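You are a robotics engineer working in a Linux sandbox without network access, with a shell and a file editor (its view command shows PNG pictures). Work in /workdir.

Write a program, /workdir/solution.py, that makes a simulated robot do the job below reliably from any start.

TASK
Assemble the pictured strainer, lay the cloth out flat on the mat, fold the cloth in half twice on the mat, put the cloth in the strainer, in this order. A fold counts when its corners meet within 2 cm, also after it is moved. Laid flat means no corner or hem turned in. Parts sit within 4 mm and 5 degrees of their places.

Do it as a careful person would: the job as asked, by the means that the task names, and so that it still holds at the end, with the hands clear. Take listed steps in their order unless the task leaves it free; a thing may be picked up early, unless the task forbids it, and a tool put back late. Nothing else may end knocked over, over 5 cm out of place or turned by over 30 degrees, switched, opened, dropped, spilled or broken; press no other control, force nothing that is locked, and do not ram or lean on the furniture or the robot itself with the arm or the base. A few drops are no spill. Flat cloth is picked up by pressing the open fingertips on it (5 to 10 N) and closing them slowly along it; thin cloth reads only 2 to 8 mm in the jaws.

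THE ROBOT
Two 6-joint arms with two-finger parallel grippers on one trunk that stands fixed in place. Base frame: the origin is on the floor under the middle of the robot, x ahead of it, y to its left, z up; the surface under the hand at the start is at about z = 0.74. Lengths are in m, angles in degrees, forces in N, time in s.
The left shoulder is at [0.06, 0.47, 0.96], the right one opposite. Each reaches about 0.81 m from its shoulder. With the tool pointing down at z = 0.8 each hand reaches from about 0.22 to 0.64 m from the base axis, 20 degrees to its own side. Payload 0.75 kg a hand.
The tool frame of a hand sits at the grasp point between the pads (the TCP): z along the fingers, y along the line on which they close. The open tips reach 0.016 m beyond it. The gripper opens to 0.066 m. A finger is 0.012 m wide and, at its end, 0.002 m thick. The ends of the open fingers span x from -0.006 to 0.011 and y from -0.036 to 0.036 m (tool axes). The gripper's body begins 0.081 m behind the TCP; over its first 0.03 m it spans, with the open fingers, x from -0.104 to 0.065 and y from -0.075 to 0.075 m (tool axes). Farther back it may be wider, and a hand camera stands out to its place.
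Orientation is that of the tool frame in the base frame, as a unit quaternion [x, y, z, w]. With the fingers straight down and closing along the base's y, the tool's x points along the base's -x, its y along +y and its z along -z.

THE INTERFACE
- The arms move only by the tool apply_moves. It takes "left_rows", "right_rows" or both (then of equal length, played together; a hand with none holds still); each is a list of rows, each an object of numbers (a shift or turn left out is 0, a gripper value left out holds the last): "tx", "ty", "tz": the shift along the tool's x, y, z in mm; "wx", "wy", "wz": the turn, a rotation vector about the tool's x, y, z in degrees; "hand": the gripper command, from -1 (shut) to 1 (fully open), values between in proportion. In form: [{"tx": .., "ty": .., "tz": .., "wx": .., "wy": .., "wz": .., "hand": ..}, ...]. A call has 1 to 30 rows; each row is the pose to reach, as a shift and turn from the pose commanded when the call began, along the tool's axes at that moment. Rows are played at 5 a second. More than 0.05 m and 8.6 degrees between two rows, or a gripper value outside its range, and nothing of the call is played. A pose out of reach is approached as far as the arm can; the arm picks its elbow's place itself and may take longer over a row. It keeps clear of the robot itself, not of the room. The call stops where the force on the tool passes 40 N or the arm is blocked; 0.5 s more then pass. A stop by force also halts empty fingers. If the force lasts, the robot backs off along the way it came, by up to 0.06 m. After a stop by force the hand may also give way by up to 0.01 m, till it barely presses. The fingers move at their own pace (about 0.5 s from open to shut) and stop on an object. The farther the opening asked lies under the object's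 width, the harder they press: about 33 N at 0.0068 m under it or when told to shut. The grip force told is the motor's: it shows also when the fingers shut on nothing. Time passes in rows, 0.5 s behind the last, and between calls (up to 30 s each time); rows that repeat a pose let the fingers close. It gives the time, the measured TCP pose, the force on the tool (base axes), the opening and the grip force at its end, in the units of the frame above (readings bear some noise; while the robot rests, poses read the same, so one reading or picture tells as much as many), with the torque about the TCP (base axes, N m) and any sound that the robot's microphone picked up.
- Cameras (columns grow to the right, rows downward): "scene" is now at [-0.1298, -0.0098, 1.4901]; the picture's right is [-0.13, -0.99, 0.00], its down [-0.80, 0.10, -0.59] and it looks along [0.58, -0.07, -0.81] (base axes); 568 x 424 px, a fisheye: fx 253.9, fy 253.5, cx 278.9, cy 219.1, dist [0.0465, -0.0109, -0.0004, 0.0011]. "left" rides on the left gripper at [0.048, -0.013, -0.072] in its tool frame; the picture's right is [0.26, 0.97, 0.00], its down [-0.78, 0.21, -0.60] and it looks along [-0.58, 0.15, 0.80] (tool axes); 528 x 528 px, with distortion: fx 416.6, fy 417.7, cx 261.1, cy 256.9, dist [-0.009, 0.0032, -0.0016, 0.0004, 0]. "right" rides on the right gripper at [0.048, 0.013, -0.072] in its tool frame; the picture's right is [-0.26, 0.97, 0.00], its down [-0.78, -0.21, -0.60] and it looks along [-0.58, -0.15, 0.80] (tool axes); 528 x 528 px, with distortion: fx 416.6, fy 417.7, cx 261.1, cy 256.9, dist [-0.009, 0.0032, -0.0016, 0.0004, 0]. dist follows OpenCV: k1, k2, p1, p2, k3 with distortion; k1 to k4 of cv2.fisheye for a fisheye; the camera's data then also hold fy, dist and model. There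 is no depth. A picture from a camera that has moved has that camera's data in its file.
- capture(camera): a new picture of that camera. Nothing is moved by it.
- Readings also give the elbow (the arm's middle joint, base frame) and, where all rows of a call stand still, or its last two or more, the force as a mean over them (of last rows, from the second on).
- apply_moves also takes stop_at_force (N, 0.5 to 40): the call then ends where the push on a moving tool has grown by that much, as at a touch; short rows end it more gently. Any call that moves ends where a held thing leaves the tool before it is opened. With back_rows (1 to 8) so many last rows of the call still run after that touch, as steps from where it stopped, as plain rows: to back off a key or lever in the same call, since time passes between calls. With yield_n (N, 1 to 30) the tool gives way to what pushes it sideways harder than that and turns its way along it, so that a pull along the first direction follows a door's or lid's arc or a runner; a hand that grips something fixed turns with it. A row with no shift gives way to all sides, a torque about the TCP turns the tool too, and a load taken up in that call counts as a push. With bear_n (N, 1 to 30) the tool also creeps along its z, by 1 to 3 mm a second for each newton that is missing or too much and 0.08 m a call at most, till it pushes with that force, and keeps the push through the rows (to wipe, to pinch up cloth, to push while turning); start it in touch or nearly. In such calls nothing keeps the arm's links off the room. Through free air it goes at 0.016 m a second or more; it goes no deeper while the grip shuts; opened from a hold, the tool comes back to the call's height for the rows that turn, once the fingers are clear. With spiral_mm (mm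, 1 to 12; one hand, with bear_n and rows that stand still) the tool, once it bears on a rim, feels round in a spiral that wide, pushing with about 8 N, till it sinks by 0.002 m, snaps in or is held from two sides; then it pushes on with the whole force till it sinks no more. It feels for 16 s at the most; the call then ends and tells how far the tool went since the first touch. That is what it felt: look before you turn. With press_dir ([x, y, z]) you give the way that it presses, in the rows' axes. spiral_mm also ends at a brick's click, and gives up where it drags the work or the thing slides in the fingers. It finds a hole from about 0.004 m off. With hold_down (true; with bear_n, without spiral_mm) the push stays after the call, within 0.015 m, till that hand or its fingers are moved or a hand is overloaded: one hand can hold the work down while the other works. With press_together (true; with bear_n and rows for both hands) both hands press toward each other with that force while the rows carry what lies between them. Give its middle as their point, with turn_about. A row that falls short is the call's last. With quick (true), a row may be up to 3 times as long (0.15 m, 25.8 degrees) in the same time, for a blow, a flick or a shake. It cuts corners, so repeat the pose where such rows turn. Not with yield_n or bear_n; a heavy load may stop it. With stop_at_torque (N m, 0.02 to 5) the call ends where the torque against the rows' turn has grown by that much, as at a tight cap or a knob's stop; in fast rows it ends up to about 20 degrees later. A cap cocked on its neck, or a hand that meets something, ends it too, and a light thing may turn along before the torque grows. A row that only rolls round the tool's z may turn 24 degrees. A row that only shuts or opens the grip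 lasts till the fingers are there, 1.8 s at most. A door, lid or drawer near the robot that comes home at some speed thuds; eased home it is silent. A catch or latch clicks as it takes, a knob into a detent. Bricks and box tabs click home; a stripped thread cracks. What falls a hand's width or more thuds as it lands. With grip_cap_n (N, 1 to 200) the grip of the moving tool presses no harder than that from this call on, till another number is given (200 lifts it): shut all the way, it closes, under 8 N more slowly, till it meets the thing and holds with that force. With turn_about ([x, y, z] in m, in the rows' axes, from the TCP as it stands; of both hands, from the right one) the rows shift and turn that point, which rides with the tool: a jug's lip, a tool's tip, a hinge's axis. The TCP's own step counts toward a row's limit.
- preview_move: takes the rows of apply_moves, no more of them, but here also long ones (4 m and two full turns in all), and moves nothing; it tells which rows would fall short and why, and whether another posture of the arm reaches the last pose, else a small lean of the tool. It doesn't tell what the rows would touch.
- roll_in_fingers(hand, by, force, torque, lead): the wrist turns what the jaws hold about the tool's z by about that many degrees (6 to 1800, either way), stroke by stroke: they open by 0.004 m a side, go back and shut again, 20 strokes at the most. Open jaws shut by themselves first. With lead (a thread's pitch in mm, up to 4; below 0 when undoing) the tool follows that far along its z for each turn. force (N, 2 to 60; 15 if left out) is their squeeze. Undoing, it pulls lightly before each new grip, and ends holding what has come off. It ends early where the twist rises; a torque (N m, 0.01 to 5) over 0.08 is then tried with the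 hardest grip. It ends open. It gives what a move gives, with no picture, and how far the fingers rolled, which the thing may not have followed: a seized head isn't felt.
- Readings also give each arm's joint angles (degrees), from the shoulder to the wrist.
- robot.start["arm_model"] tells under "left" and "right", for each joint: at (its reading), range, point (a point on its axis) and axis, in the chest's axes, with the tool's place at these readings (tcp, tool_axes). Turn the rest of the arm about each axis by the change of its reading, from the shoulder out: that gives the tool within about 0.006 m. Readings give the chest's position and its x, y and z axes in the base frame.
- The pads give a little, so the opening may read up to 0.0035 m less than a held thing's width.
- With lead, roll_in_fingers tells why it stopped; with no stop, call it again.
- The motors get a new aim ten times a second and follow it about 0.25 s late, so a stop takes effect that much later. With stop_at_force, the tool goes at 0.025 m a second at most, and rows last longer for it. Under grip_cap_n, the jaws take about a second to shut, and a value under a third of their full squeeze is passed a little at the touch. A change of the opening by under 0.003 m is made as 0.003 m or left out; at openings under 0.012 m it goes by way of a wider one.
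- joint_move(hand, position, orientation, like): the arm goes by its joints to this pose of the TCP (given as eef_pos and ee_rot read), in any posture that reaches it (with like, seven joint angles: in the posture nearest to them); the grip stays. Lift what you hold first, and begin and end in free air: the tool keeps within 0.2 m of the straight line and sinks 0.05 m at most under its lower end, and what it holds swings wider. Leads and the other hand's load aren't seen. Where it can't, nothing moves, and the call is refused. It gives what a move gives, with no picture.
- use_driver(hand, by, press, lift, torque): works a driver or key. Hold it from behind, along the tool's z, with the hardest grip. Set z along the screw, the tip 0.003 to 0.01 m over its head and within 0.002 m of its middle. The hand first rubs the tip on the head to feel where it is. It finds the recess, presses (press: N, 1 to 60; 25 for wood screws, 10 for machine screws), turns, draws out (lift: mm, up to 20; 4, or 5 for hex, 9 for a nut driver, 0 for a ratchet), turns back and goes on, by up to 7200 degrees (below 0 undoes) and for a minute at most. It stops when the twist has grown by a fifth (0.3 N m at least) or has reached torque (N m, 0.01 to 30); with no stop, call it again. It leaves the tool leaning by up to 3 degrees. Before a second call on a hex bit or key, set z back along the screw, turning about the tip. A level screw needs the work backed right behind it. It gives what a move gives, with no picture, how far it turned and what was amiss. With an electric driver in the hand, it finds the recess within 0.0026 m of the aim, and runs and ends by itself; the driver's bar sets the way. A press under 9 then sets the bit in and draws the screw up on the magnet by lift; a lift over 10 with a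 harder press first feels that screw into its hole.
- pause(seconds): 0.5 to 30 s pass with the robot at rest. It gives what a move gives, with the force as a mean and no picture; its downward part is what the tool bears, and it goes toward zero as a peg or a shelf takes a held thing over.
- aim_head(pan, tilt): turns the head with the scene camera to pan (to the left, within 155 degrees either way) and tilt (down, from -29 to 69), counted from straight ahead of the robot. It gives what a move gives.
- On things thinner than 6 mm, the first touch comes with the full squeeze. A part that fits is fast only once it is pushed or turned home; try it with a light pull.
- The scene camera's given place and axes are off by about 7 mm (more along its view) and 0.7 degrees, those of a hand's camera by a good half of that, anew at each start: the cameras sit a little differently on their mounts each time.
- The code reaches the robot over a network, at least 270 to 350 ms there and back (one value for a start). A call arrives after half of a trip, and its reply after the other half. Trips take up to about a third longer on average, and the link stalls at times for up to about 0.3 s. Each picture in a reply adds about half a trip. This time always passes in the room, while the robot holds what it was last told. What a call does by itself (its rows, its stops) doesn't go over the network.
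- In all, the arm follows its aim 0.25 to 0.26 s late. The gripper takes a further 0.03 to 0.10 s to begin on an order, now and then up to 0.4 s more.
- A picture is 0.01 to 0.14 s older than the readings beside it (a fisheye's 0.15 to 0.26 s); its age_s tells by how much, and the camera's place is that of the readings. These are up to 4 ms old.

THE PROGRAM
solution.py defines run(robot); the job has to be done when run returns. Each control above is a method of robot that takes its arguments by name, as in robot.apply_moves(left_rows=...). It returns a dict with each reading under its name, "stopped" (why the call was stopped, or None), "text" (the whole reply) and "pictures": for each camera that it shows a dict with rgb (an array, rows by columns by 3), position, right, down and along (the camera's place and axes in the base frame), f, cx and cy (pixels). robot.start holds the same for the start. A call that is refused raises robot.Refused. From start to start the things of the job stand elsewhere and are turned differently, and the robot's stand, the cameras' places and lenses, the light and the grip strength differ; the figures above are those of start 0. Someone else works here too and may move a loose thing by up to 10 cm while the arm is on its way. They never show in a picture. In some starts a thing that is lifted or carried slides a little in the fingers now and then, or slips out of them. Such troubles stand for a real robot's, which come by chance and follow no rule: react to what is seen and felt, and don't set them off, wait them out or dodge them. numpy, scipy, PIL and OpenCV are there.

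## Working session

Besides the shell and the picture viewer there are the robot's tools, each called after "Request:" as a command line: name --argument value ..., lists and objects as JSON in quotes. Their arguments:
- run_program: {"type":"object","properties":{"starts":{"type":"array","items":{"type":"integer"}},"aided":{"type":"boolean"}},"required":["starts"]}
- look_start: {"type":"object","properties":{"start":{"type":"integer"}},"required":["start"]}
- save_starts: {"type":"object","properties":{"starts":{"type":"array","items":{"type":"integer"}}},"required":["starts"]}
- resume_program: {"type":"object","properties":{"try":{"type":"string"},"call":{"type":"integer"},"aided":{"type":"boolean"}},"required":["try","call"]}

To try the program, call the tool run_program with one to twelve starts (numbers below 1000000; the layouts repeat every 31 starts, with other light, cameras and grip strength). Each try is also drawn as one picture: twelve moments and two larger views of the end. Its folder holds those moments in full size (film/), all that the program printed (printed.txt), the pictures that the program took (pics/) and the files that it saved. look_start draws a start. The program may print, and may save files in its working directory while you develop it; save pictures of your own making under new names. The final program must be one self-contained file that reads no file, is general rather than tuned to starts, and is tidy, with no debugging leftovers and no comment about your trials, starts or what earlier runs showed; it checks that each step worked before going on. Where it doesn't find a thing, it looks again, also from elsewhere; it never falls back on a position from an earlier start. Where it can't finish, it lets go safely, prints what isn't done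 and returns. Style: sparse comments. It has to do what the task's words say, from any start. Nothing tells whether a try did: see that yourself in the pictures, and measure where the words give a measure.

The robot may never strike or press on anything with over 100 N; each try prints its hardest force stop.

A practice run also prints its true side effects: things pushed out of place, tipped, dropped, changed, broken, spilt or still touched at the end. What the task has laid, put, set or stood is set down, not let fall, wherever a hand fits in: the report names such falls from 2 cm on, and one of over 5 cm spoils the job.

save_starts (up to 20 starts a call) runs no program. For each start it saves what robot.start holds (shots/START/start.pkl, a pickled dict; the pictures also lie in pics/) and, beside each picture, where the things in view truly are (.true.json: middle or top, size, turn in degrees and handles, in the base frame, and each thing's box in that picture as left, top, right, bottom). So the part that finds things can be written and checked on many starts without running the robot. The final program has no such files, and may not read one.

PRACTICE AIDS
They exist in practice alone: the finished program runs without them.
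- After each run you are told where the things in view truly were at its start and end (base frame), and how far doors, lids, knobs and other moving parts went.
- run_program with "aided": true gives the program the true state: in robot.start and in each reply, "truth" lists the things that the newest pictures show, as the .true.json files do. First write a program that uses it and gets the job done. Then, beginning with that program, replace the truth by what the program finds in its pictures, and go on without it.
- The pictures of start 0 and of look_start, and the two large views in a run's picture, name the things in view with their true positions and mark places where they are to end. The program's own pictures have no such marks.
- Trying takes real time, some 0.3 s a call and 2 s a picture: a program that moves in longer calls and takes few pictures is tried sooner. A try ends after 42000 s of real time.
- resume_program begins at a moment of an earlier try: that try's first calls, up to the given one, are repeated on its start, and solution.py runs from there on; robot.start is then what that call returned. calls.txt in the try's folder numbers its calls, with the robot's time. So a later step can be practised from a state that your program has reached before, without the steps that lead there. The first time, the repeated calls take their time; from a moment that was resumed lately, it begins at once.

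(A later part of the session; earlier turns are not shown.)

```bash
cd /workdir && cat src/75_spread.py src/90_main.py
```

```text
# ---------------------------------------------------------------- laying the cloth flat

AWAY = toward(0)
# Where the fingertips meet, along the hem and inward from a corner, and their opening.
HEM_GRIPS = [(0.014, 0.011, 0.032), (0.014, 0.016, 0.04)]
ONE_LAYER = 0.0033


def corner_pinch(corner, along, grip, straight=False):
    """A pinch across that hem of the corner which runs most nearly along the given way; also the hem's direction."""
    inset, depth, opening = grip
    side = np.sign(np.cross(along, corner.inward)[2]) or 1
    hem = along if straight else spin(-45 * side) @ corner.inward
    inward = spin(90 * side) @ hem
    return Pinch(corner.place + hem * inset + inward * depth, heading(inward), opening, slack=45, creep=0.006), hem


def tip_pinch(corner, top_layer):
    """A pinch across the corner's tip; a narrow one takes only the top layer."""
    depth, opening = (0.02, 0.026) if top_layer else (0.015, 0.042)
    return Pinch(corner.place + corner.inward * depth, heading(corner.inward) + 90, opening, slack=45)


def second_pinches(sight, held, doubled):
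    """Costs and pinches on a corner next to the held one or, unless the cloth lies doubled, on a hem by the farthest."""
    farthest = norm(sight.outline - held).max()
    for corner in sight.corners:
        distance = norm(corner.place - held)
        if doubled:
            if 0.17 < distance < 0.29:
                yield corner.doubt, tip_pinch(corner, True)
        elif distance > max(farthest - 0.015, SIDE):
            for hem in sight.legs(corner):
                length = min(norm(hem - corner.place), 0.11)
                spot = corner.place + unit(hem - corner.place) * max(length - 0.02, 0.02)
                inward = sight.inward(spot, 0.015)
                yield (corner.doubt + abs(corner.angle - 90) / 30 + 3 - 30 * length,
                       Pinch(spot + inward * 0.011, heading(inward), 0.032, slack=30, creep=0.006))
        elif distance > 0.19:
            yield 2 * corner.doubt - 1, corner_pinch(corner, unit(held - corner.place), HEM_GRIPS[0])[0]


def is_square(sight, area, side, stray):
    """Whether the footprint is a square of at least that area and side, from which the outline strays no farther."""
    if sight.area < area:
        return False
    _, sides, strays = sight.rectangle()
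    dbg('square?', sight.area, np.round(sides * 1000), strays)  # DBG
    return sides.min() > side and strays < stray


class Spreading(Handling):
    def __init__(self, rig, mat, sieve):
        super().__init__(rig, mat, sieve)
        # The flat cloth's place: on the mat, and as far as it allows in both arms' reach.
        self.place = self.middle + [-0.012, np.clip(-0.4 * self.middle[1], -0.02, 0.01), 0]
        self.aloft = at([0.45, self.place[1] + 0.015], 1.01)
        # Pinched corners stay curled up. Once the cloth has been turned over, the near ones curl down, as the folds need them.
        self.turned_over = False

    def over_edge(self, end, length, low):
        """A landing that draws the hanging cloth up over the table's near edge, which unrolls its hem."""
        marks = (0.02, length + 0.04), (-0.08, length + 0.025), (-0.08, low), (0.01, low)
        return [at([self.middle[0] - MAT_HALF + x, end[1]], TABLE + z) for x, z in marks] + [end]

    def lay(self, routes, way, style, keep=()):
        """Follow the routes, which go that way and down to the mat, and let go there."""
        if not self.carry(routes, step=0.018, lean=np.cross(-way, UP) * style.lean):
            return False
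        self.release(style, way, keep)
        return True

    def line(self, middle, width):
        return {arm: middle + [0, arm.side * width / 2, 0] for arm in self.rig.arms}

    def through(self, points):
        return self.carry({arm: [p] for arm, p in points.items()})

    def stretch(self, width):
        """Part the hands over the mat till the cloth just holds them back; returns how far apart they are then, or None if it is lost."""
        rig, lags = self.rig, []
        for wanted in np.arange(min(width, 0.39) - 0.012, 0.4, 0.012):
            if not self.through(self.line(self.aloft, wanted)):
                return None
            width = tips(rig.left.tool())[1] - tips(rig.right.tool())[1]
            lags.append(wanted - width)
            if len(lags) > 2 and lags[-1] > min(np.min(lags[1:]), 0.003) + 0.0045:
                break
        dbg('stretched', width, dbg_widths(self)); dbg_cloth('taut', self)  # DBG
        return width - 0.002

    def laying_path(self, width, gathered):
        length = min(SIDE - gathered, SIDE ** 2 / (width + 0.025))
        end = self.place + [length - SIDE / 2, max(0, self.middle[1] - 0.145 + width / 2 - self.place[1]), 0.008]
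        return self.over_edge(end, length, length - 0.035)

    def lay_out(self, width, gathered, style, keep=()):
        """Lay the cloth that hangs between the hands down."""
        if width is None:
            return False
        first, *path = [self.line(p, width) for p in self.laying_path(width, gathered)]
        if not self.through(first):
            return False
        self.rig.rest(0.8)
        dbg_cloth('curtain', self); dbg(dbg_widths(self))  # DBG
        return self.lay({arm: [points[arm] for points in path] for arm in self.rig.arms}, AWAY, style, keep)

    # ------------------------------------------------------------ from a heap

    def take_corner(self, corners, top_layer):
        """Pinch the first corner in reach, with the left hand if it gets there. Returns the arm that holds it."""
        for arm, corner in itertools.product(self.rig.arms, corners):
            pinches = {arm: tip_pinch(corner, top_layer)}
            cost, poses = self.choose(pinches)
            if cost < 8:
                dbg('CORNER', arm.name, corner.place, corner.doubt, 'off', dbg_off(self, corner.place), cost, top_layer)  # DBG
                return arm if self.pinch(pinches, poses, tries=2, most=ONE_LAYER if top_layer else FULL_OPEN) else None
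        raise Failed('no corner of the cloth is in reach')

    def hang(self, arm, point, roll):
        """Lift the held cloth clear of the table and bring it to point, with the wrist at that angle."""
        T = arm.tool(arm.goal)
        here, inward = tips(T), unit(at(point - tips(T), 0))
        swing = arm.bearing(point) + roll - arm.bearing(here) - wrap(heading(-upright(T)[1][:, 0]) - arm.bearing(here))
        self.rig.park(self.rig.other(arm))
        route = [here + inward * 0.03 + UP * 0.11, at(here + inward * 0.11, 1.09), point]
        return self.carry({arm: route}, {arm: np.array([0, 0.6, 1]) * swing})

    def trail(self):
        """The left hand hangs the cloth over the mat and draws it down along it. Returns the sight of it."""
        rig, start = self.rig, np.array([0.42, min(self.middle[1], -0.01), 1.13])
        if self.hang(rig.left, start, -30):
            rig.rest(1)
            if self.carry({rig.left: [start + [0, 0.02, -0.04], at(start + [0, 0.36, 0], MAT_TOP + 0.02)]}, step=0.02):
                return self.look(start + [-0.02, 0.1, 0], 0.17)

    def take_second(self, sight, doubled):
        """The right hand pinches the likeliest of the second pinches that it reaches."""
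        rig = self.rig
        dbg_cloth('kite', self); dbg('area', sight.area)  # DBG
        for cost, pinch in sorted(second_pinches(sight, self.held_at()[rig.left], doubled), key=lambda option: option[0]):
            dbg('tip', cost, pinch.spot[:2], 'off', dbg_off(self, pinch.spot), norm(pinch.spot - self.held_at()[rig.left]))  # DBG
            poses = self.choose({rig.right: pinch})[1]
            if poses:
                return self.pinch({rig.right: pinch}, poses, tries=2 + doubled, most=ONE_LAYER if doubled else FULL_OPEN)
        return False

    def take_up(self):
        """Lift the cloth with both hands and stretch it in front of the robot; returns how far apart they are, or None."""
        points = self.held_at()
        apart = points[self.rig.left] - points[self.rig.right]
        width = min(norm(apart) - 0.01, 0.39)
        routes = {arm: [points[arm] + UP * 0.05, p] for arm, p in self.line(self.aloft, width - 0.012).items()}
        return self.stretch(width) if self.carry(routes, dict.fromkeys(routes, [0, wrap(90 - heading(apart))])) else None

    def open_out(self, corners, top_layer):
        """Hang the cloth from a corner, take it with the other hand as well, and lay it out.

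        While it comes down doubled, the left hand holds on and the right one changes to a corner next to the held one.
        """
        rig, arm = self.rig, self.take_corner(corners, top_layer)
        if arm is rig.right:
            return (self.hang(arm, np.array([0.36, self.middle[1] - 0.06, 1.1]), 0)
                    and self.carry({arm: [at([0.34, 0.13], MAT_TOP + 0.02)]}, step=0.02))
        sight = arm and self.trail()
        for doubled in (False, True, True):
            if not (sight and sight.found and self.take_second(sight, doubled) and self.lay_out(self.take_up(), 0.02, LOW, [rig.left])):
                return False
            sight = self.look(self.place - AWAY * 0.02, 0.17)
            if sight.area > 0.7:
                break
        self.release(LOW)
        return True

    # ------------------------------------------------------------ by two corners

    def pair_job(self, sight, a, b, grip):
        """The cost of lifting the cloth by the corners a (left hand) and b and laying it on the mat, and a function that does so."""
        rig, along, straight = self.rig, unit(b.place - a.place), sight.off_hem(a, b) < 0.04
        (left, left_hem), (right, right_hem) = corner_pinch(a, along, grip, straight), corner_pinch(b, -along, grip, straight)
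        pinches, middle, apart = {rig.left: left, rig.right: right}, (left.spot + right.spot) / 2, left.spot - right.spot
        swing, gathered = wrap(90 - heading(apart)), grip[1] + grip[2] / 2
        width = np.clip(norm(b.place - a.place), 0.262, 0.272) - 2 * grip[0] + 0.003
        inward = unit(sight.points.mean(0) - middle)
        near = (spin(swing) @ inward)[0] > 0
        path = self.laying_path(width, gathered)
        lifts = [middle + inward * 0.01 + UP * 0.04, at(middle + inward * 0.04, 0.87), at(middle * 0.6 + path[0] * 0.4, 0.96),
                 at(middle * 0.3 + path[0] * 0.7, 1.02)]
        shares = np.array([0, 0, 0.5] + [1] * (len(path) + 1))
        slack = max(min(norm(apart), width) - 0.017, 0.15)
        widths = [norm(apart) - 0.004] + [slack] * 3 + [width] * len(path)
        routes = {arm: [p + spin(swing * s) @ unit(apart) * arm.side * w / 2 for p, s, w in zip(lifts + path, shares, widths)] for arm in rig.arms}
        turns = {arm: (swing + wrap(heading(-apart) - heading(hem))) * shares for arm, hem in zip(rig.arms, (left_hem, -right_hem))}
        cost, poses = self.choose(pinches, routes, turns)

        def job():
            self.turned_over = near and sight.area > 0.6
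            return (self.pinch(pinches, poses) and self.carry(part(routes, 0, 1)) and self.carry(part(routes, 1, 4), part(turns, 1, 4))
                    and self.lay_out(width if straight else self.stretch(slack + 0.01), gathered, PLAIN if near else LOW))

        dbg('hem', cost, [dbg_off(self, c.place) for c in (a, b)], [dbg_ids(self, c.place)[0] for c in (a, b)], straight, 'near' if near else 'far')  # DBG
        return cost + abs(swing) / 60 + 3 * (not near), job

    def lay_by_corners(self, sight, pairs, grip):
        best = np.inf, None
        for doubt, a, b in pairs:
            for left, right in ((a, b), (b, a)):
                if doubt + 1 < best[0] and left.place[1] > right.place[1] - 0.08:
                    cost, job = self.pair_job(sight, left, right, grip)
                    best = min(best, (doubt + cost / 3, job), key=lambda option: option[0])
        if best[1] is None:
            raise Failed('no two corners of the cloth are in reach')
        return best[1]()

    # ------------------------------------------------------------ truing

    def square_up(self, sight, diagonal):
        """Press the corners of a diagonal down, and stretch it if it is the shorter one."""
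        quad = sight.quad()
        lengths = norm(quad[:2] - quad[2:])
        near, far = sight.rectangle()[0][[diagonal, diagonal + 2]]
        short = (lengths[1 - diagonal] - lengths[diagonal]) / 2
        pull, outward = short + 0.007 if short > 0.003 else 0, unit(near - far)
        dbg('diagonal', diagonal, short, pull)  # DBG
        strokes = [Pinch(near + outward * (pull - 0.016), heading(outward), 0, pull, slack=90, press=4),
                   Pinch(far + outward * 0.016, heading(-outward), 0, slack=90, press=5)]
        return self.smooth(dict(zip(self.rig.arms, strokes[::-1] if diagonal else strokes)), 0.008)

    def draw_on_mat(self, sight):
        """Draw the flat cloth to its place by the two corners that lead."""
        quad = sight.quad()
        middle = quad.mean(0)
        leading = sorted(sorted(quad, key=lambda p: (middle - p) @ (self.place - middle))[:2], key=lambda p: -p[1])
        spots = {arm: p + unit(middle - p) * 0.05 for arm, p in zip(self.rig.arms, leading)}
        swing = -wrap(heading(quad[3] + quad[2] - quad[1] - quad[0]), 90)
        return self.draw(spots, np.linspace(middle, self.place, 4), np.linspace(0, swing, 4))

    def on_mat(self, sight):
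        dbg('on mat', square_distance(self.mat, sight.quad()).max() - MAT_HALF)  # DBG
        return square_distance(self.mat, sight.quad()).max() < MAT_HALF + 0.006

    def true_up(self, sight):
        """Bring a cloth that lies nearly flat onto the mat, press its corners down and make it square. Returns the new sight."""
        pressed = False
        for _ in range(5):
            quad = sight.quad()
            lengths = norm(quad[:2] - quad[2:])
            if not self.on_mat(sight) and self.attempt(self.draw_on_mat, sight):
                pass
            elif pressed and np.ptp(lengths) < 0.006:
                break
            else:
                for diagonal in np.argsort(-lengths)[int(pressed):]:
                    self.attempt(self.square_up, sight, diagonal)
                pressed = True
            sight = self.find(sight.middle)
            dbg_cloth('SQUARED', self)  # DBG
            if not is_square(sight, 0.97, 0.245, 0.022):
                break
        return sight

    def spread(self, sight, loose=None):
        """Lay the cloth flat on the mat, and return the sight of it. A folded cloth is first taken by the corner nearest to loose."""
        pair_tries = fruitless = truings = 0
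        self.turned_over = False
        for rounds in range(24):
            dbg_cloth('STATE', self); dbg('area', sight.area)  # DBG
            if (self.turned_over or rounds > 15) and is_square(sight, 0.99, 0.25, 0.019):
                sight, ease, truings = self.true_up(sight), min(truings, 3) / 3, truings + 1
                if is_square(sight, 1.02 - 0.025 * ease, 0.262 - 0.006 * ease, 0.012 + 0.002 * ease) and self.on_mat(sight):
                    return sight
            pairs = [pair for pair in sight.pairs() if pair[0] < (9 if sight.area > 0.7 else 7)][:3]
            if loose is None and pairs and sight.area > 0.33 and abs(sight.middle[1]) < 0.25 and pair_tries < (8 if sight.area > 0.7 else 2):
                done = self.attempt(self.lay_by_corners, sight, pairs, HEM_GRIPS[pair_tries // 2 % 2])
                pair_tries += 1 if done else 2
            else:
                skip = fruitless % max(1, min(3, len(sight.corners)))
                corners = sight.corners[skip:] + sight.corners[:skip] if loose is None else sorted(sight.corners, key=lambda c: norm(c.place - loose))
                done = self.attempt(self.open_out, corners, loose is not None)
                pair_tries, fruitless, loose, self.turned_over = 0, fruitless + 1, None, False
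            sight = self.find(self.place if done else sight.middle)
            fruitless *= sight.area < 0.62
        raise Failed('the cloth could not be laid flat')


# ---------------------------------------------------------------- the job

STEPS = ['assemble the strainer', 'lay the cloth flat', 'fold the cloth twice', 'put the cloth in the strainer']


def do_laundry(work, done):
    """A cloth that does not come out neatly is laid flat again; each time the limits are eased a little."""
    work.last_seen = work.find()
    for ease in (0, 0.001, 0.003, 0.006, 0.02):
        del done[1:]
        sight = work.spread(work.last_seen, work.loose)
        dbg_cloth('FLAT', work)  # DBG
        done.append(STEPS[1])
        work.attempt(work.find_strainer)
        sight = work.fold_twice(sight, ease)
        if sight and is_folded(sight, 2, ease):
            done.append(STEPS[2])
            work.attempt(work.find_strainer)
            if work.stow(sight, ease) and work.lies_in_sieve():
                return done.append(STEPS[3])
        dbg('AGAIN', ease); DBG.update(limit=DBG['again'])  # DBG
    raise Failed('the cloth did not come out neatly')


def run(robot):
    rig, done = Rig(robot), []
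    try:
        mat = calibrate(rig)
        sieve = assemble(rig, mat)
        done.append(STEPS[0])
        dbg_keep(rig, mat, sieve)  # DBG
        do_laundry(Laundry(rig, mat, sieve), done)
    except (Failed, robot.Refused) as trouble:
        dbg('FAILED', traceback.format_exc())  # DBG
        print(f'Stopped because {trouble}. Not done: {", ".join(STEPS[len(done):])}.')
    with contextlib.suppress(Failed, robot.Refused):
        rig.park()
```

```bash
cd /workdir && cat src/85_dbg.py; cat bb.sh; cat exp/b2.py | tail -40; cat dry8.py
```

```text
# ---- debugging (development builds only)
import pickle, time, os, traceback, gc, ctypes
LIBC = ctypes.CDLL(None); LIBC.mallopt(-3, 131072); LIBC.mallopt(-1, 131072); LIBC.mallopt(-8, 1)
DBG = dict(pics_on=True, zed=None, hems=0, limit=1300, again=0, calls=[], notes=[], t=0.0, truth={}, n=0, pics=0, file=None, draw=os.environ.get('DRAW'))
P = {}
np.set_printoptions(suppress=True, precision=4, linewidth=200)


def dbg(*a):
    if DBG['file'] is None:
        DBG['file'] = open(os.environ.get('DBGLOG', 'dbg.txt'), 'w')
    print(f"[{DBG['n']} {DBG['t']:.0f}s p{DBG['pics']}]", *[np.round(x, 4) if isinstance(x, (float, np.ndarray)) else x for x in a], file=DBG['file'], flush=True)


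def note(tag, **k):
    DBG['notes'].append((tag, DBG['n'], k))


def dbg_view(view):
    view.index = DBG['pics']
    note('view', index=view.index, T=view.T, arm=view.arm.name if view.arm else None, cloth=DBG['truth'].get('cloth'))


def dbg_play(rig, paths, forces, last):
    if rig.stopped:
        dbg('STOPPED', rig.stopped)
    for arm in paths:
        if last:
            note('play', arm=arm.name, goal=arm.goal, q=arm.q, aim=arm.aim, way=arm.way, bias=arm.bias, n=len(paths[arm]), force=(forces or {}).get(arm), T=arm.tool(), G=arm.tool(arm.goal), width=arm.width)


def dbg_fit(pairs, T, seen, agree):
    if DBG['draw']:
        ims = {}
        for (shape, view), e in zip(pairs, seen):
            k = 3 if view.fisheye else 1.5
            if view not in ims:
                ims[view] = cv2.resize(np.ascontiguousarray(view.raw[..., ::-1]), None, fx=k, fy=k, interpolation=cv2.INTER_CUBIC)
            for pts, col in ((shape.outline(view, T)[1], (255, 0, 0)), (e[1], (0, 0, 255))):
                for u in pts:
                    cv2.circle(ims[view], tuple(int(x) for x in np.clip(((u + .5) * k - .5) * 8, -9999, 99999)), 9, col, -1, cv2.LINE_AA, 3)
        DBG['fits'] = DBG.get('fits', 0) + 1
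        for view, im in ims.items():
            cv2.putText(im, f'{agree:.2f}', (5, 40), 0, 0.8, (0, 255, 255), 2)
            cv2.imwrite(f"{DBG['draw']}/fit_{DBG['fits']:03d}_{view.index:03d}.png", im)


def mm(d):
    return np.round(np.asarray(d) * ([1000] * 3 + [57.3] * 3)[:np.shape(d)[-1]], 1)


def dbg_image(name, im):
    if DBG['draw']:
        cv2.imwrite(f"{DBG['draw']}/{name}_{DBG['pics']:03d}.png", im)


def truth(name):
    return DBG['truth'].get(name)


class Recorder:
    def __init__(s, robot):
        s.robot, s.start, s.Refused = robot, robot.start, robot.Refused
        s.keep(robot.start)

    def keep(s, r):
        DBG['t'] = r.get('time_s', DBG['t'])
        names = {t['name'] for t in r.get('truth') or []}
        for n in names:
            DBG['truth'][n] = [t for t in r['truth'] if t['name'] == n]

    def __getattr__(s, name):
        def call(**k):
            try:
                r = getattr(s.robot, name)(**k)
            except s.Refused as e:
                DBG['calls'].append((name, k, str(e))); dbg('REFUSED', name, e)
                raise
            if name == 'capture':
                gc.collect(); LIBC.malloc_trim(0)
            DBG['n'] += 1; DBG["pics"] += len(r.get("pictures", {})); s.keep(r)
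            DBG['calls'].append((name, k, {a: (b if a != 'pictures' else {c: {x: y for x, y in p.items() if x != 'rgb'} for c, p in b.items()}) for a, b in r.items()}))
            if 'sound' in r['text'] or 'heard' in r['text']:
                dbg('SOUND', [l for l in r['text'].split('\n') if 'sound' in l or 'heard' in l])
            return r
        return call


def recorded(fn):
    def run(robot):
        t0 = time.process_time()
        try:
            fn(Recorder(robot))
        except Overtime:
            dbg('OVERTIME')
        except BaseException:
            dbg(traceback.format_exc())
            raise
        finally:
            dbg('cpu', time.process_time() - t0)
            if not os.environ.get('DBGLOG'):
                pickle.dump((robot.start, DBG['calls'], DBG['notes']), open('log.pkl', 'wb'))
    return run



def last_force(arm):
    return [c for c in DBG['calls'] if not isinstance(c[2], str)][-1][2].get(arm.name + '_ft_force')


def dbg_sight(s):
    note('sight', views=[v.index for v in s.views], centre=s.plan.points[s.plan.shape[0] // 2, s.plan.shape[1] // 2], cloth=DBG['truth'].get('cloth'))
    if DBG['draw']:
        ims = []
        for v in s.views:
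            rgb, seen = s.plan.map(v, v.rgb)
            im = np.ascontiguousarray(np.uint8(np.clip(rgb * seen[..., None], 0, 255))[..., ::-1])
            c = np.round(s.plan.cell(s.outline)).astype(int)
            im[c[:, 0], c[:, 1]] = (255, 0, 0)
            ims.append(im[::-1, ::-1])
        cv2.imwrite(f"{DBG['draw']}/sight_{DBG['pics']:03d}.png", np.hstack(ims))


SIGS = {0: (.275, .09, 1.066), 1: (.363, .208, 1.044), 2: (.418, .251, .985), 3: (.281, .069, 1.068), 4: (.328, .13, .984), 5: (.343, .087, 1.006), 6: (.333, .12, 1.039), 7: (.328, .132, 1.026), 8: (.275, .091, 1.062), 9: (.324, .144, 1.061), 10: (.336, .111, 1.033), 11: (.355, .221, 1.027), 12: (.374, .239, .985), 13: (.322, .146, 1.0), 14: (.321, .15, 1.04), 15: (.261, .126, 1.073)}


def which(robot):
    return min(SIGS, key=lambda s: norm(np.array(SIGS[s]) - robot.start['left_eef_pos']))


def true_corners(mat):
    c = np.array(truth('cloth')[0]['own_corners'])
    return apply(mat, c - truth('mat')[0]['top'])


def show(tag, mat):
    c = true_corners(mat)
    dbg(tag, 'open', truth('cloth')[0]['lies_open'], 'top', truth('cloth')[0]['top_z'], np.round((c - [0, mat[1, 3], MAT_TOP]) * 1000).astype(int).tolist(),
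        'sides', np.round(norm(c - np.roll(c, -1, 0)) * 1000).astype(int))
    return c


def restore(robot):
    import zlib, base64
    states = pickle.loads(zlib.decompress(base64.b64decode(STATES)))
    st = states[min(states, key=lambda k: abs(k - robot.start['time_s']))] if robot.start['time_s'] else states[-1 - which(robot)]
    rig = Rig.__new__(Rig)
    rig.robot, rig.stopped, rig.holding = robot, None, []
    rig.left, rig.right = rig.arms = Arm.__new__(Arm), Arm.__new__(Arm)
    rig.scene_error, rig.scene_balance = st['scene']
    for arm, name in zip(rig.arms, ('left', 'right')):
        arm.lens = (np.array([417., 417.]), np.array([261., 257.]))
        arm.__dict__.update(st['arms'][name])
    rig.rest(0.5)
    for arm in rig.arms:
        arm.goal, arm.lost = arm.q, True
    DBG['truth'] = {**st['truth'], **DBG['truth']}
    dbg('restored', st['start'])
    note('cal', mat=st['mat'], cams={a.name: (a.balance, a.fingers) for a in rig.arms} | {'scene': (rig.scene_balance, None)}, true_mat=np.array(truth('mat')[0]['top']))
    return rig, st['mat'], st['sieve']



def dbg_cloth(tag, work, pairs=None):
    if not truth('cloth'):
        return
    c = true_corners(work.mat)
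    DBG['corners'] = c
    if pairs is None:
        return show(tag, work.mat)
    dbg(tag, 'open', truth('cloth')[0]['lies_open'], 'gaps', [(mm(c[a] - c[b]).round().astype(int).tolist(), int(round((c[a, 2] - MAT_TOP) * 1000))) for a, b in pairs],
        'most', int(1000 * norm(c[:, None] - c[None]).max()), mm(c - [0, work.mat[1, 3], MAT_TOP]).round().astype(int).tolist())


def dbg_ids(work, p, count=1):
    return np.argsort(norm(true_corners(work.mat)[:, :2] - p[:2]))[:count].tolist() if truth('cloth') else [0] * count


def dbg_off(work, p):
    return int(1000 * norm(true_corners(work.mat)[:, :2] - p[:2]).min()) if truth('cloth') else -1


def dbg_widths(work):
    return [round(arm.width * 1000, 1) for arm in work.rig.arms]


class Overtime(Exception):
    pass


def dbg_time():
    if DBG['t'] > DBG['limit'] or os.path.exists('/workdir/STOP'):
        raise Overtime


def dbg_pairs(work, crease, closing):
    """Each corner on one side of the crease with the corner nearest to its mirror image."""
    if not truth('cloth'):
        return []
    c, n = true_corners(work.mat), toward(closing)
    side = (c - crease) @ n
    order = np.argsort(side)
    mirror = c - 2 * side[:, None] * n
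    a, b = order[:2]; p, q = order[2:]
    return [(a, p), (b, q)] if norm(mirror[a] - c[p]) + norm(mirror[b] - c[q]) < norm(mirror[a] - c[q]) + norm(mirror[b] - c[p]) else [(a, q), (b, p)]


def dbg_flat(work):
    c = true_corners(work.mat)
    return truth('cloth')[0]['lies_open'] >= 0.94 and norm(c - np.roll(c, -1, 0)).min() > 0.244 and np.ptp(norm(c - np.roll(c, -1, 0))) < 0.025


def dbg_mark(work, quad):
    if truth('cloth'):
        nl, nr, fr, fl = [dbg_ids(work, p)[0] for p in quad]
        DBG['zed'] = (nr, fr), (nl, fl)
        dbg_cloth('marked', work)


def dbg_layers(tag, work):
    """Held pair, free pair (top minus bottom), held minus free, heights from the bottom layer up."""
    if not truth('cloth') or not DBG['zed']:
        return dbg('Z', tag, dbg_widths(work))
    c = true_corners(work.mat)
    (hb, ht), (fb, ft) = DBG['zed']
    i = lambda v: np.round(np.asarray(v) * 1000).astype(int).tolist()
    held, free = (c[hb] + c[ht]) / 2, (c[fb] + c[ft]) / 2
    dbg('Z', tag, 'held', i(c[ht] - c[hb]), 'free', i(c[ft] - c[fb]), 'h-f', i(held - free), 'h', i(held[:2] - [work.middle[0] - MAT_HALF, work.middle[1]]),
        'z', i(c[[fb, ft, ht, hb], 2] - MAT_TOP), 'most', int(1000 * norm(c[:, None] - c[None]).max()), dbg_widths(work))


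def dbg_trouble(step):
    def run(*a):
        try:
            return step(*a)
        except Overtime:
            raise
        except Exception as e:
            dbg('TROUBLE', repr(e), [f.name for f in traceback.extract_tb(e.__traceback__)][1:])
            raise
    return run


def dbg_lower_tip(arm):
    return round(1000 * (apply(arm.tool(), [[0, y * (arm.width / 2 + 0.002), TIP] for y in (1, -1)])[:, 2].min() - TABLE), 1)


def dbg_keep(rig, mat, sieve):
    dbg('ASSEMBLED')
    if not os.environ.get('DBGLOG'):
        pickle.dump((DBG['t'], dict(start=which(rig.robot), scene=(rig.scene_error, rig.scene_balance), arms={a.name: dict(a.__dict__) for a in rig.arms},
                                    mat=mat, sieve=sieve, truth=DBG['truth'])), open('state.pkl', 'wb'))
    note('cal', mat=mat, cams={a.name: (a.balance, a.fingers) for a in rig.arms} | {'scene': (rig.scene_balance, None)}, true_mat=truth('mat') and np.array(truth('mat')[0]['top']))


def dbg_bite(work, arm):
    """The corners near the fingertips, in the tool's axes from the tips."""
    if truth('cloth'):
        c = apply(inverse(arm.tool()), true_corners(work.mat)) - [0, 0, TIP]
        dbg('bite', arm.name, np.round(c[norm(c) < 0.06] * 1000).astype(int).tolist())
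python3 build.py exp/b2.py 037_start4:384 037_start7:393 037_start15:341 037_start0:423 037_start13:530 045_start13:615 037_start4:436 037_start7:531 037_start13:577


def pop():
    lines = open('/workdir/QUEUE').read().strip().split('\n')
    open('/workdir/QUEUE', 'w').write('\n'.join(lines[1:] or lines))
    dbg('VARIANT', lines[0])
    return eval('dict(' + lines[0] + ')')


def run(robot):
    rig, mat, sieve = restore(robot)
    work = Laundry(rig, mat, sieve)
    P.update(pop())
    DBG['limit'] = DBG['t'] + P.get('time', 330)
    c = true_corners(mat)
    if np.ptp(c[:, :2], axis=0).max() > 0.2:
        order = np.argsort(c[:, 0])
        DBG['zed'] = [sorted(pair, key=lambda i: c[i, 2]) for pair in (order[:2], order[2:])]
        work.fold_once = lambda *a: True
        work.fold_once.__name__ = 'nothing'
        sight = work.fold_twice(None, 0.003)
    else:
        a, b, cc, d = np.argsort(c[:, 2])
        DBG['zed'] = (d, cc), (a, b)
        sight = work.see(c.mean(0) + [-0.07, 0.07, 0], 0.12)
        work.loose = sight.quad()[2]
    if sight and is_folded(sight, 2, 0.02):
        work.attempt(work.find_strainer)
        work.stow(sight, 0.01) and work.lies_in_sieve()
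from dry3 import *
mys=[float(a) for a in sys.argv[1:] if a[-1].isdigit() and a[0] in '-0'] or (-0.05,0,0.05,0.1); names=[a for a in sys.argv[1:] if a[0].isalpha()]
for my in mys:
    w=setup(my); p=w.place; nxt=[None]; m.Sight=lambda *a,**k:nxt[0]
    def corner(k):
        def f():
            way=np.array([0,1.,0]); sd=np.cross(m.UP,way); tip=np.array([0.42,min(my,-.01)+k,0])
            kite=made([q[:2] for q in(tip,tip+(way+sd)*.08,tip+way*.3,tip+(way-sd)*.08)])
            tri=made([(p[0]+.05,p[1]+.17),(p[0]-.15,p[1]+0.0),(p[0]+.05,p[1]-.17)]); flat=made(rect(p,.135,.135,2)); seq=iter([kite,kite,tri,flat,flat])
            m.Sight=lambda *a,**k:next(seq)
            w.look(np.array([0.6,my+0.33,0.74])); return w.open_out(made([(0.68,my+0.38),(0.58,my+0.39),(0.55,my+0.3),(0.57,my+0.25),(0.6,my+0.23),(0.66,my+0.27)]).corners,False)
        return f
    def hem(poly,k=0):
        s=made(poly); w.look(s.middle); return w.lay_by_corners(s,[q for q in s.pairs() if not k or (q[1].place+q[2].place)[0]*k>2*k*s.middle[0]+.1][:3],m.HEM_GRIPS[0])
    def sq(k):
        def f():
            q=np.array(rect(p,.135,.135,2)); q[2:,1]+=0.02*(1-2*k); w.look(p); return w.square_up(made(q),k)
        return f
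    strip=p-m.AWAY*.03
    s0=made(rect(strip,.069,.137,1)); shift,swing=w.strip_errors(s0.quad()); c=strip+shift
    s1=lambda d=(0,0,0),a=0:made(rect(c+d,.137,.069,m.STRIP_HEADING+a))
    pk=lambda c,a:made(rect(c,.069,.069,a)); c2=c+m.toward(m.STRIP_HEADING)*.068
    c3=m.at([.465,w.strip_y],m.MAT_TOP)
    def st(d,a):
        w.look(c3,.12); s=pk(c3+d,a+3); w.loose=min(s.quad(),key=lambda p:p[1]); return w.lift_into_sieve(s,.003)
    def two(d=(0,0,0),a=0,least=.002):
        w.look(c,.17); after=s1(np.array(d)+[-.018,-.005,0],a-2.5); m.Sight=lambda *a,**k:after; return w.fold_again(s1(d,a),least)
    steps=dict(corner=corner(0),tri=lambda:hem([(0.30,my+0.2),(0.30,my-0.12),(0.385,my-0.173),(0.53,my+0.057)]),far=lambda:hem(rect(p,.135,.135),1),near=lambda:hem(rect(p,.135,.135),-1),
        sq0=sq(0),sq1=sq(1),
        **{f'onmat_{i}':(lambda d=d:(w.look(p),w.draw_on_mat(made(rect(p+d,.136,.136,4))))[1]) for i,d in enumerate([(-.04,0,0),(0,.04,0),(0,-.04,0),(.04,0,0)])},
        one=lambda:(w.look(p),w.fold_once(made(rect(p,.136,.136,2)),strip))[1],
        turn=lambda:(w.look(strip,.17),w.turn_strip(s0))[1],
        turn_2=lambda:(w.look(strip,.17),w.turn_strip(made(rect(strip+[.012,.01,0],.069,.137,-4))))[1],
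        turn_3=lambda:(w.look(strip,.17),w.turn_strip(made(rect(strip-[.012,.01,0],.069,.137,5))))[1],
        turn_b=lambda:(w.look(c,.17),w.turn_strip(s1((.012,0,0),6)))[1],
        two=two,
        two_l=lambda:two((.005,.011,0),3.5),
        two_r=lambda:two((-.005,-.011,0),-3.5),
        two_r2=lambda:two((-.005,-.011,0),3.5),
        two_back=lambda:two(least=.004),
        pat=lambda:(w.look(c2,.12),w.pat(pk(c2,10)))[1],
        slide=lambda:(w.look(c2,.12),w.slide(c2,c3,-3))[1],slide_b=lambda:(w.look(c3,.12),w.slide(c3+[.01,0,0],c3,8))[1],
        stow=lambda:st([0,0,0],0),stow_l=lambda:st([0,.019,0],11),stow_r=lambda:st([0,-.019,0],-11),stow_f=lambda:st([.019,0,0],11),stow_n=lambda:st([-.019,0,0],-11),
        look=lambda:w.look(w.sieve[:3,3],.12) and True)
    for name,f in steps.items():
        if names and name not in names and name.split('_')[0] not in names: continue
        m.Sight=lambda *a,**k:None; TAUT[0]=0.33; rows[0]=0; worst.clear(); t=time.time(); m.dbg('=====',my,name)
        try: r=f()
        except m.Failed as e: r='FAILED '+str(e); m.dbg(traceback.format_exc()); w.rig.holding=[]
        if w.rig.holding: w.put_down()
        print(my,name,r if isinstance(r,(bool,str)) else '-','rows',rows[0],'cpu %.1f'%(time.time()-t),{k:round(float(v),3) for k,v in worst.items()},flush=True)
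```

```bash
cd /workdir && cat lg.sh; ls -d */ | head -30; ls tries 2>/dev/null | tail -5; grep -l "STEP slide" -r --include=dbg.txt . | head -30
```

```text
#!/bin/bash
sed 's/np.float64//g' runs/$1/dbg.txt | grep -v "drawn\|\] Z D\|creep\|\] draw \|^\[[^]]*\] cpu" | cut -c1-${2:-200}
draw/
exp/
held/
pics/
runs/
set/
shots/
src/
src_v008/
src_v009/
src_v018/
src_v019/
src_v020/
src_v022/
src_v023/
src_v024/
src_v025/
src_v026/
src_v033/
src_v034/
src_v036/
src_v037/
src_v039/
src_v041/
src_v043/
src_v053/
start0/
state/
v/
./runs/036_start11/dbg.txt
./runs/036_start3/dbg.txt
./runs/034_start15/dbg.txt
./runs/046_start7/dbg.txt
./runs/043_start15/dbg.txt
./runs/044_start15/dbg.txt
./runs/037_start15/dbg.txt
./runs/036_start5/dbg.txt
./runs/037_start4/dbg.txt
./runs/037_start7/dbg.txt
./runs/041_start15/dbg.txt
./runs/037_start13/dbg.txt
./runs/036_start2/dbg.txt
./runs/045_start13/dbg.txt
```

```bash
cd /workdir && sed -n 150,378p src/20_arm.py
```

```text
        return pose(target - ray * distance - R @ self.mount[:3, 3], R)


class Rig:
    """The robot: both arms, in true poses, and the cameras."""

    def __init__(self, robot):
        self.robot = robot
        self.left, self.right = self.arms = Arm('left', robot.start), Arm('right', robot.start)
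        self.scene_error = np.zeros(6)
        self.scene_balance = np.ones(3)
        self.stopped = None
        self.holding = []

    def other(self, arm):
        return self.right if arm is self.left else self.left

    def take(self, reply):
        for arm in self.arms:
            arm.read(reply)
        self.stopped = reply['stopped'] or next((line for line in reply['text'].splitlines() if 'out of reach' in line), None)

    def look(self, arm=None):
        """A picture of the arm's hand camera, or of the scene camera."""
        name = arm.name if arm else 'scene'
        picture = self.robot.capture(camera=name)['pictures'][name]
        if arm is None:
            view = View(picture, self.scene_balance)
            view.T = nudged(view.given, self.scene_error)
        else:
            view = View(picture, arm.balance, arm.fingers)
            q = arm.solve(view.given @ inverse(arm.given_mount), arm.q)
            view.q = arm.q = arm.q if q is None else q
            view.T = arm.tool() @ arm.mount
        view.arm = arm
        dbg_view(view)  # DBG
        return view

    def rise(self, arm, height, width=None):
        """Straight up, drawing in toward the shoulder if the arm would not reach."""
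        T = arm.tool(arm.goal)
        for inward in np.arange(0, 0.2, 0.01):
            goal = arm.drawn_in(shifted(T, UP * height), inward)
            if arm.reach(goal, arm.goal) is not None:
                return self.move(arm, goal, step=0.025, width=width)

    def vantage(self, arm, target, yaw, lean, distance, pixel_row):
        """The reachable pose nearest to the wanted one from which the hand camera sees the target, or None."""
        for extra in (0, 4, 8, 12, 16, 20, 24, 28, 32, 36, 40, 45, 50, -8, -16, -24):
            R = arm.leaned_out(tool_down(yaw, lean), target, extra)
            T = arm.viewpoint(target, R, distance + 0.002 * max(extra, 0), pixel_row)
            if T[2, 3] > SAFE_HEIGHT and arm.reach(T, margin=4) is not None and self.way({arm: T}):
                return T

    def look_at(self, arm, target, yaw, lean, distance, pixel_row=-0.1):
        """A list with the picture from that vantage, if there is one."""
        T = self.vantage(arm, target, yaw, lean, distance, pixel_row)
        if T is None:
            return []
        self.go({arm: T})
        return [self.look(arm)]

    def rest(self, seconds):
        self.take(self.robot.pause(seconds=seconds))

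    def sync(self, arm, q):
        """Go to q by a joint move, after which the commanded pose is known."""
        arm.way, arm.bias = np.sign(q - arm.q), np.zeros(6)
        aim = arm.command(q, np.zeros(3))
        T = arm.chain(aim)[0]
        with contextlib.suppress(self.robot.Refused):
            self.take(self.robot.joint_move(hand=arm.name, position=T[:3, 3].tolist(),
                                            orientation=Rotation.from_matrix(T[:3, :3]).as_quat().tolist(),
                                            like=np.insert(np.degrees(aim), 2, 0.0).tolist()))
            arm.goal, arm.aim, arm.lost = q, aim, False

    def play(self, paths, widths=None, forces=None, **options):
        """Follow joint paths of equal length. Widths and forces may be given per arm, as one value or one per row."""
        count = len(next(iter(paths.values())))
        aims, grips = {}, {}
        for arm, path in paths.items():
            push = np.broadcast_to((forces or {}).get(arm, np.zeros(3)), (count, 3))
            aims[arm] = [arm.aim]
            for before, q, force in zip([arm.goal] + list(path), path, push):
                arm.way = np.where(np.abs(q - before) > np.radians(0.03), np.sign(q - before), arm.way)
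                aims[arm].append(arm.command(q, force))
            if (widths or {}).get(arm) is not None:
                grips[arm] = np.broadcast_to(widths[arm], count)
            arm.goal = path[-1]
        rows = []
        for i in range(count):
            steps = [difference(arm.chain(a[i + 1])[0], arm.chain(a[i])[0]) for arm, a in aims.items()]
            parts = int(max(max(norm(s[:3]) / 0.048, np.degrees(norm(s[3:])) / 8.3) for s in steps)) + 1
            rows += [(i, {arm: a[i] + (a[i + 1] - a[i]) * k / parts for arm, a in aims.items()})
                     for k in range(1, parts + 1)]
        for first in range(0, len(rows), 30):
            batch = rows[first:first + 30]
            call = {arm.name + '_rows': [self.row(arm, row[arm], grips[arm][i] if arm in grips else None)
                                         for i, row in batch] for arm in paths}
            self.take(self.robot.apply_moves(**call, **options))
            for arm in paths:
                arm.aim = batch[-1][1][arm]
            dbg_play(self, paths, forces, first + 30 >= len(rows))  # DBG
            if self.stopped:
                for arm in paths:
                    arm.goal, arm.lost, arm.bias = arm.q, True, np.zeros(6)
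                    arm.aim = arm.command(arm.q, np.zeros(3))
                return False
        return True

    @staticmethod
    def row(arm, aim, width):
        step = inverse(arm.chain(arm.aim)[0]) @ arm.chain(aim)[0]
        values = np.r_[step[:3, 3] * 1000, np.degrees(rotvec(step[:3, :3]))]
        row = dict(zip(('tx', 'ty', 'tz', 'wx', 'wy', 'wz'), values.tolist()))
        if width is not None:
            row['hand'] = float(np.clip(2 * width / FULL_OPEN - 1, -1, 1))
        return row

    @staticmethod
    def lines(routes, step, begin=None):
        """Joint paths along straight lines through each arm's poses, all arms passing them together."""
        paths = {arm: [begin[arm] if begin else arm.goal] for arm in routes}
        for leg in zip(*routes.values()):
            starts = [arm.tool(paths[arm][-1]) for arm in routes]
            moves = [difference(T, S) for T, S in zip(leg, starts)]
            count = int(max(max(norm(m[:3]) / step, np.degrees(norm(m[3:])) / 7) for m in moves)) + 1
            for arm, S, m in zip(routes, starts, moves):
                for k in range(1, count + 1):
                    T = nudged(S, m * k / count)
                    detours = (D for d in np.arange(0, 0.08, 0.003) for D in (arm.drawn_in(T, d), shifted(T, [d / 2, 0, 0])))
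                    q = next((q for q in (arm.reach(D, paths[arm][-1], margin=0) for D in detours) if q is not None), None)
                    if q is None or np.abs(q - paths[arm][-1]).max() > 1:
                        raise Failed(f'the {arm.name} arm does not reach its way')
                    paths[arm].append(q)
        return {arm: path[1:] for arm, path in paths.items()}

    def follow(self, routes, step=0.035, **options):
        for arm, route in routes.items():
            arm.bias = arm.bias * np.exp(-norm(route[-1][:3, 3] - arm.tool(arm.goal)[:3, 3]) / 0.1)
        return self.play(self.lines(routes, step), **options)

    def move(self, arm, *poses, step=0.035, width=None, force=np.zeros(3), **options):
        return self.follow({arm: poses}, step, widths={arm: width}, forces={arm: force}, **options)

    def travel(self, goals, widths=None):
        """Free moves by the joints, for hands that are above the things on the table."""
        paths = {}
        for arm, T in goals.items():
            q = arm.reach(T, margin=0)
            if q is None:
                raise Failed(f'the {arm.name} arm does not reach its goal')
            if arm.lost:
                self.sync(arm, arm.q)
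            paths[arm], arm.bias = q, np.zeros(6)
        count = 1
        for arm, q in paths.items():
            marks = [arm.tool(arm.goal + (q - arm.goal) * t) for t in np.linspace(0, 1, 9)]
            moves = np.array([difference(b, a) for a, b in zip(marks, marks[1:])])
            count = max(count, int(8 * max(norm(moves[:, :3]).max() / 0.044, np.degrees(norm(moves[:, 3:]).max()) / 7.8)) + 1)
        return self.play({arm: np.linspace(arm.goal, q, count + 1)[1:] for arm, q in paths.items()},
                         widths if isinstance(widths, dict) else dict.fromkeys(paths, widths))

    def way(self, goals):
        """Stages of free moves to the goals in which the arms keep apart, or None."""
        def apart(stages):
            joints = [{arm: arm.goal for arm in self.arms}]
            for stage in stages:
                joints.append(joints[-1] | {arm: arm.reach(T, margin=0) for arm, T in stage.items()})
            return all(q is not None for qs in joints for q in qs.values()) and all(
                arm_gap({arm: a[arm] + (b[arm] - a[arm]) * t for arm in a}) > least
                for a, b in zip(joints, joints[1:]) for t in np.linspace(0.1, 1, 12))

        least = min(0.008, arm_gap({arm: arm.goal for arm in self.arms}))
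        free = [arm for arm in self.arms if arm not in self.holding]
        back = {arm: shifted(arm.tool(arm.goal), [0, 0.09 * arm.side, 0.01]) for arm in free}
        short = {arm: shifted(T, [0, 0.09 * arm.side, 0.01]) for arm, T in goals.items()}
        parked = {arm: self.parked(arm) for arm in free}
        ways = [[goals], [short, goals], [back, goals], [back, short, goals], [parked, goals], [back, parked, goals],
                [parked, short, goals]]
        return next(filter(apart, ways), None)

    def go(self, goals, widths=FULL_OPEN):
        """Free moves at a safe height; a free arm makes room."""
        for _ in range(3):
            for arm in self.arms:
                if arm not in self.holding and tips(arm.tool())[2] < SAFE_HEIGHT - 0.025:
                    self.rise(arm, SAFE_HEIGHT - tips(arm.tool(arm.goal))[2])
            way = self.way(goals)
            dbg('NO WAY') if not way else None  # DBG
            if way and all(self.travel(stage, widths) for stage in way):
                return
            for arm in set(self.arms) - set(self.holding):
                with contextlib.suppress(Failed):
                    self.move(arm, shifted(arm.tool(arm.goal), [0, 0.05 * arm.side, 0]))
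        raise Failed('the hands are in each other\'s way')

    def settle(self, arms, tolerance=0.001, turn_tolerance=0.5, tries=4):
        """Correct what sag and friction have left between the arms and their goals."""
        for _ in range(tries):
            off = [arm for arm in arms if not self.arrived(arm, tolerance, turn_tolerance)]
            if not off:
                return True
            for arm in off:
                error = arm.goal - arm.q
                error[np.abs(error) < np.radians([0.05, 0.05, 0.05, 0.12, 0.08, 0.25])] = 0
                arm.way = np.where(error * arm.way > 0, arm.way, np.where(error == 0, arm.way, np.sign(error) * 0.9))
                arm.bias = arm.bias + 0.7 * np.clip(error, -0.04, 0.04)
            self.play({arm: [arm.goal] for arm in off})
        return all(self.arrived(arm, tolerance, turn_tolerance) for arm in arms)

    @staticmethod
    def arrived(arm, tolerance, turn_tolerance):
        error = difference(arm.tool(arm.goal), arm.tool())
        return norm(error[:3]) < tolerance and np.degrees(norm(error[3:])) < turn_tolerance

    def grip(self, arms, width, force=np.zeros(3), **options):
        return self.play({arm: [arm.goal] for arm in arms}, {arm: width for arm in arms},
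                         {arm: force for arm in arms}, **options)

    @staticmethod
    def parked(arm):
        return pose([0.34, 0.56 * arm.side, 0.98], tool_down(0))

    def park(self, *arms):
        away = [arm for arm in arms or self.arms if norm(difference(arm.tool(), self.parked(arm))) > 0.05 or arm.width < 0.06]
        if away:
            self.go({arm: self.parked(arm) for arm in away})
```

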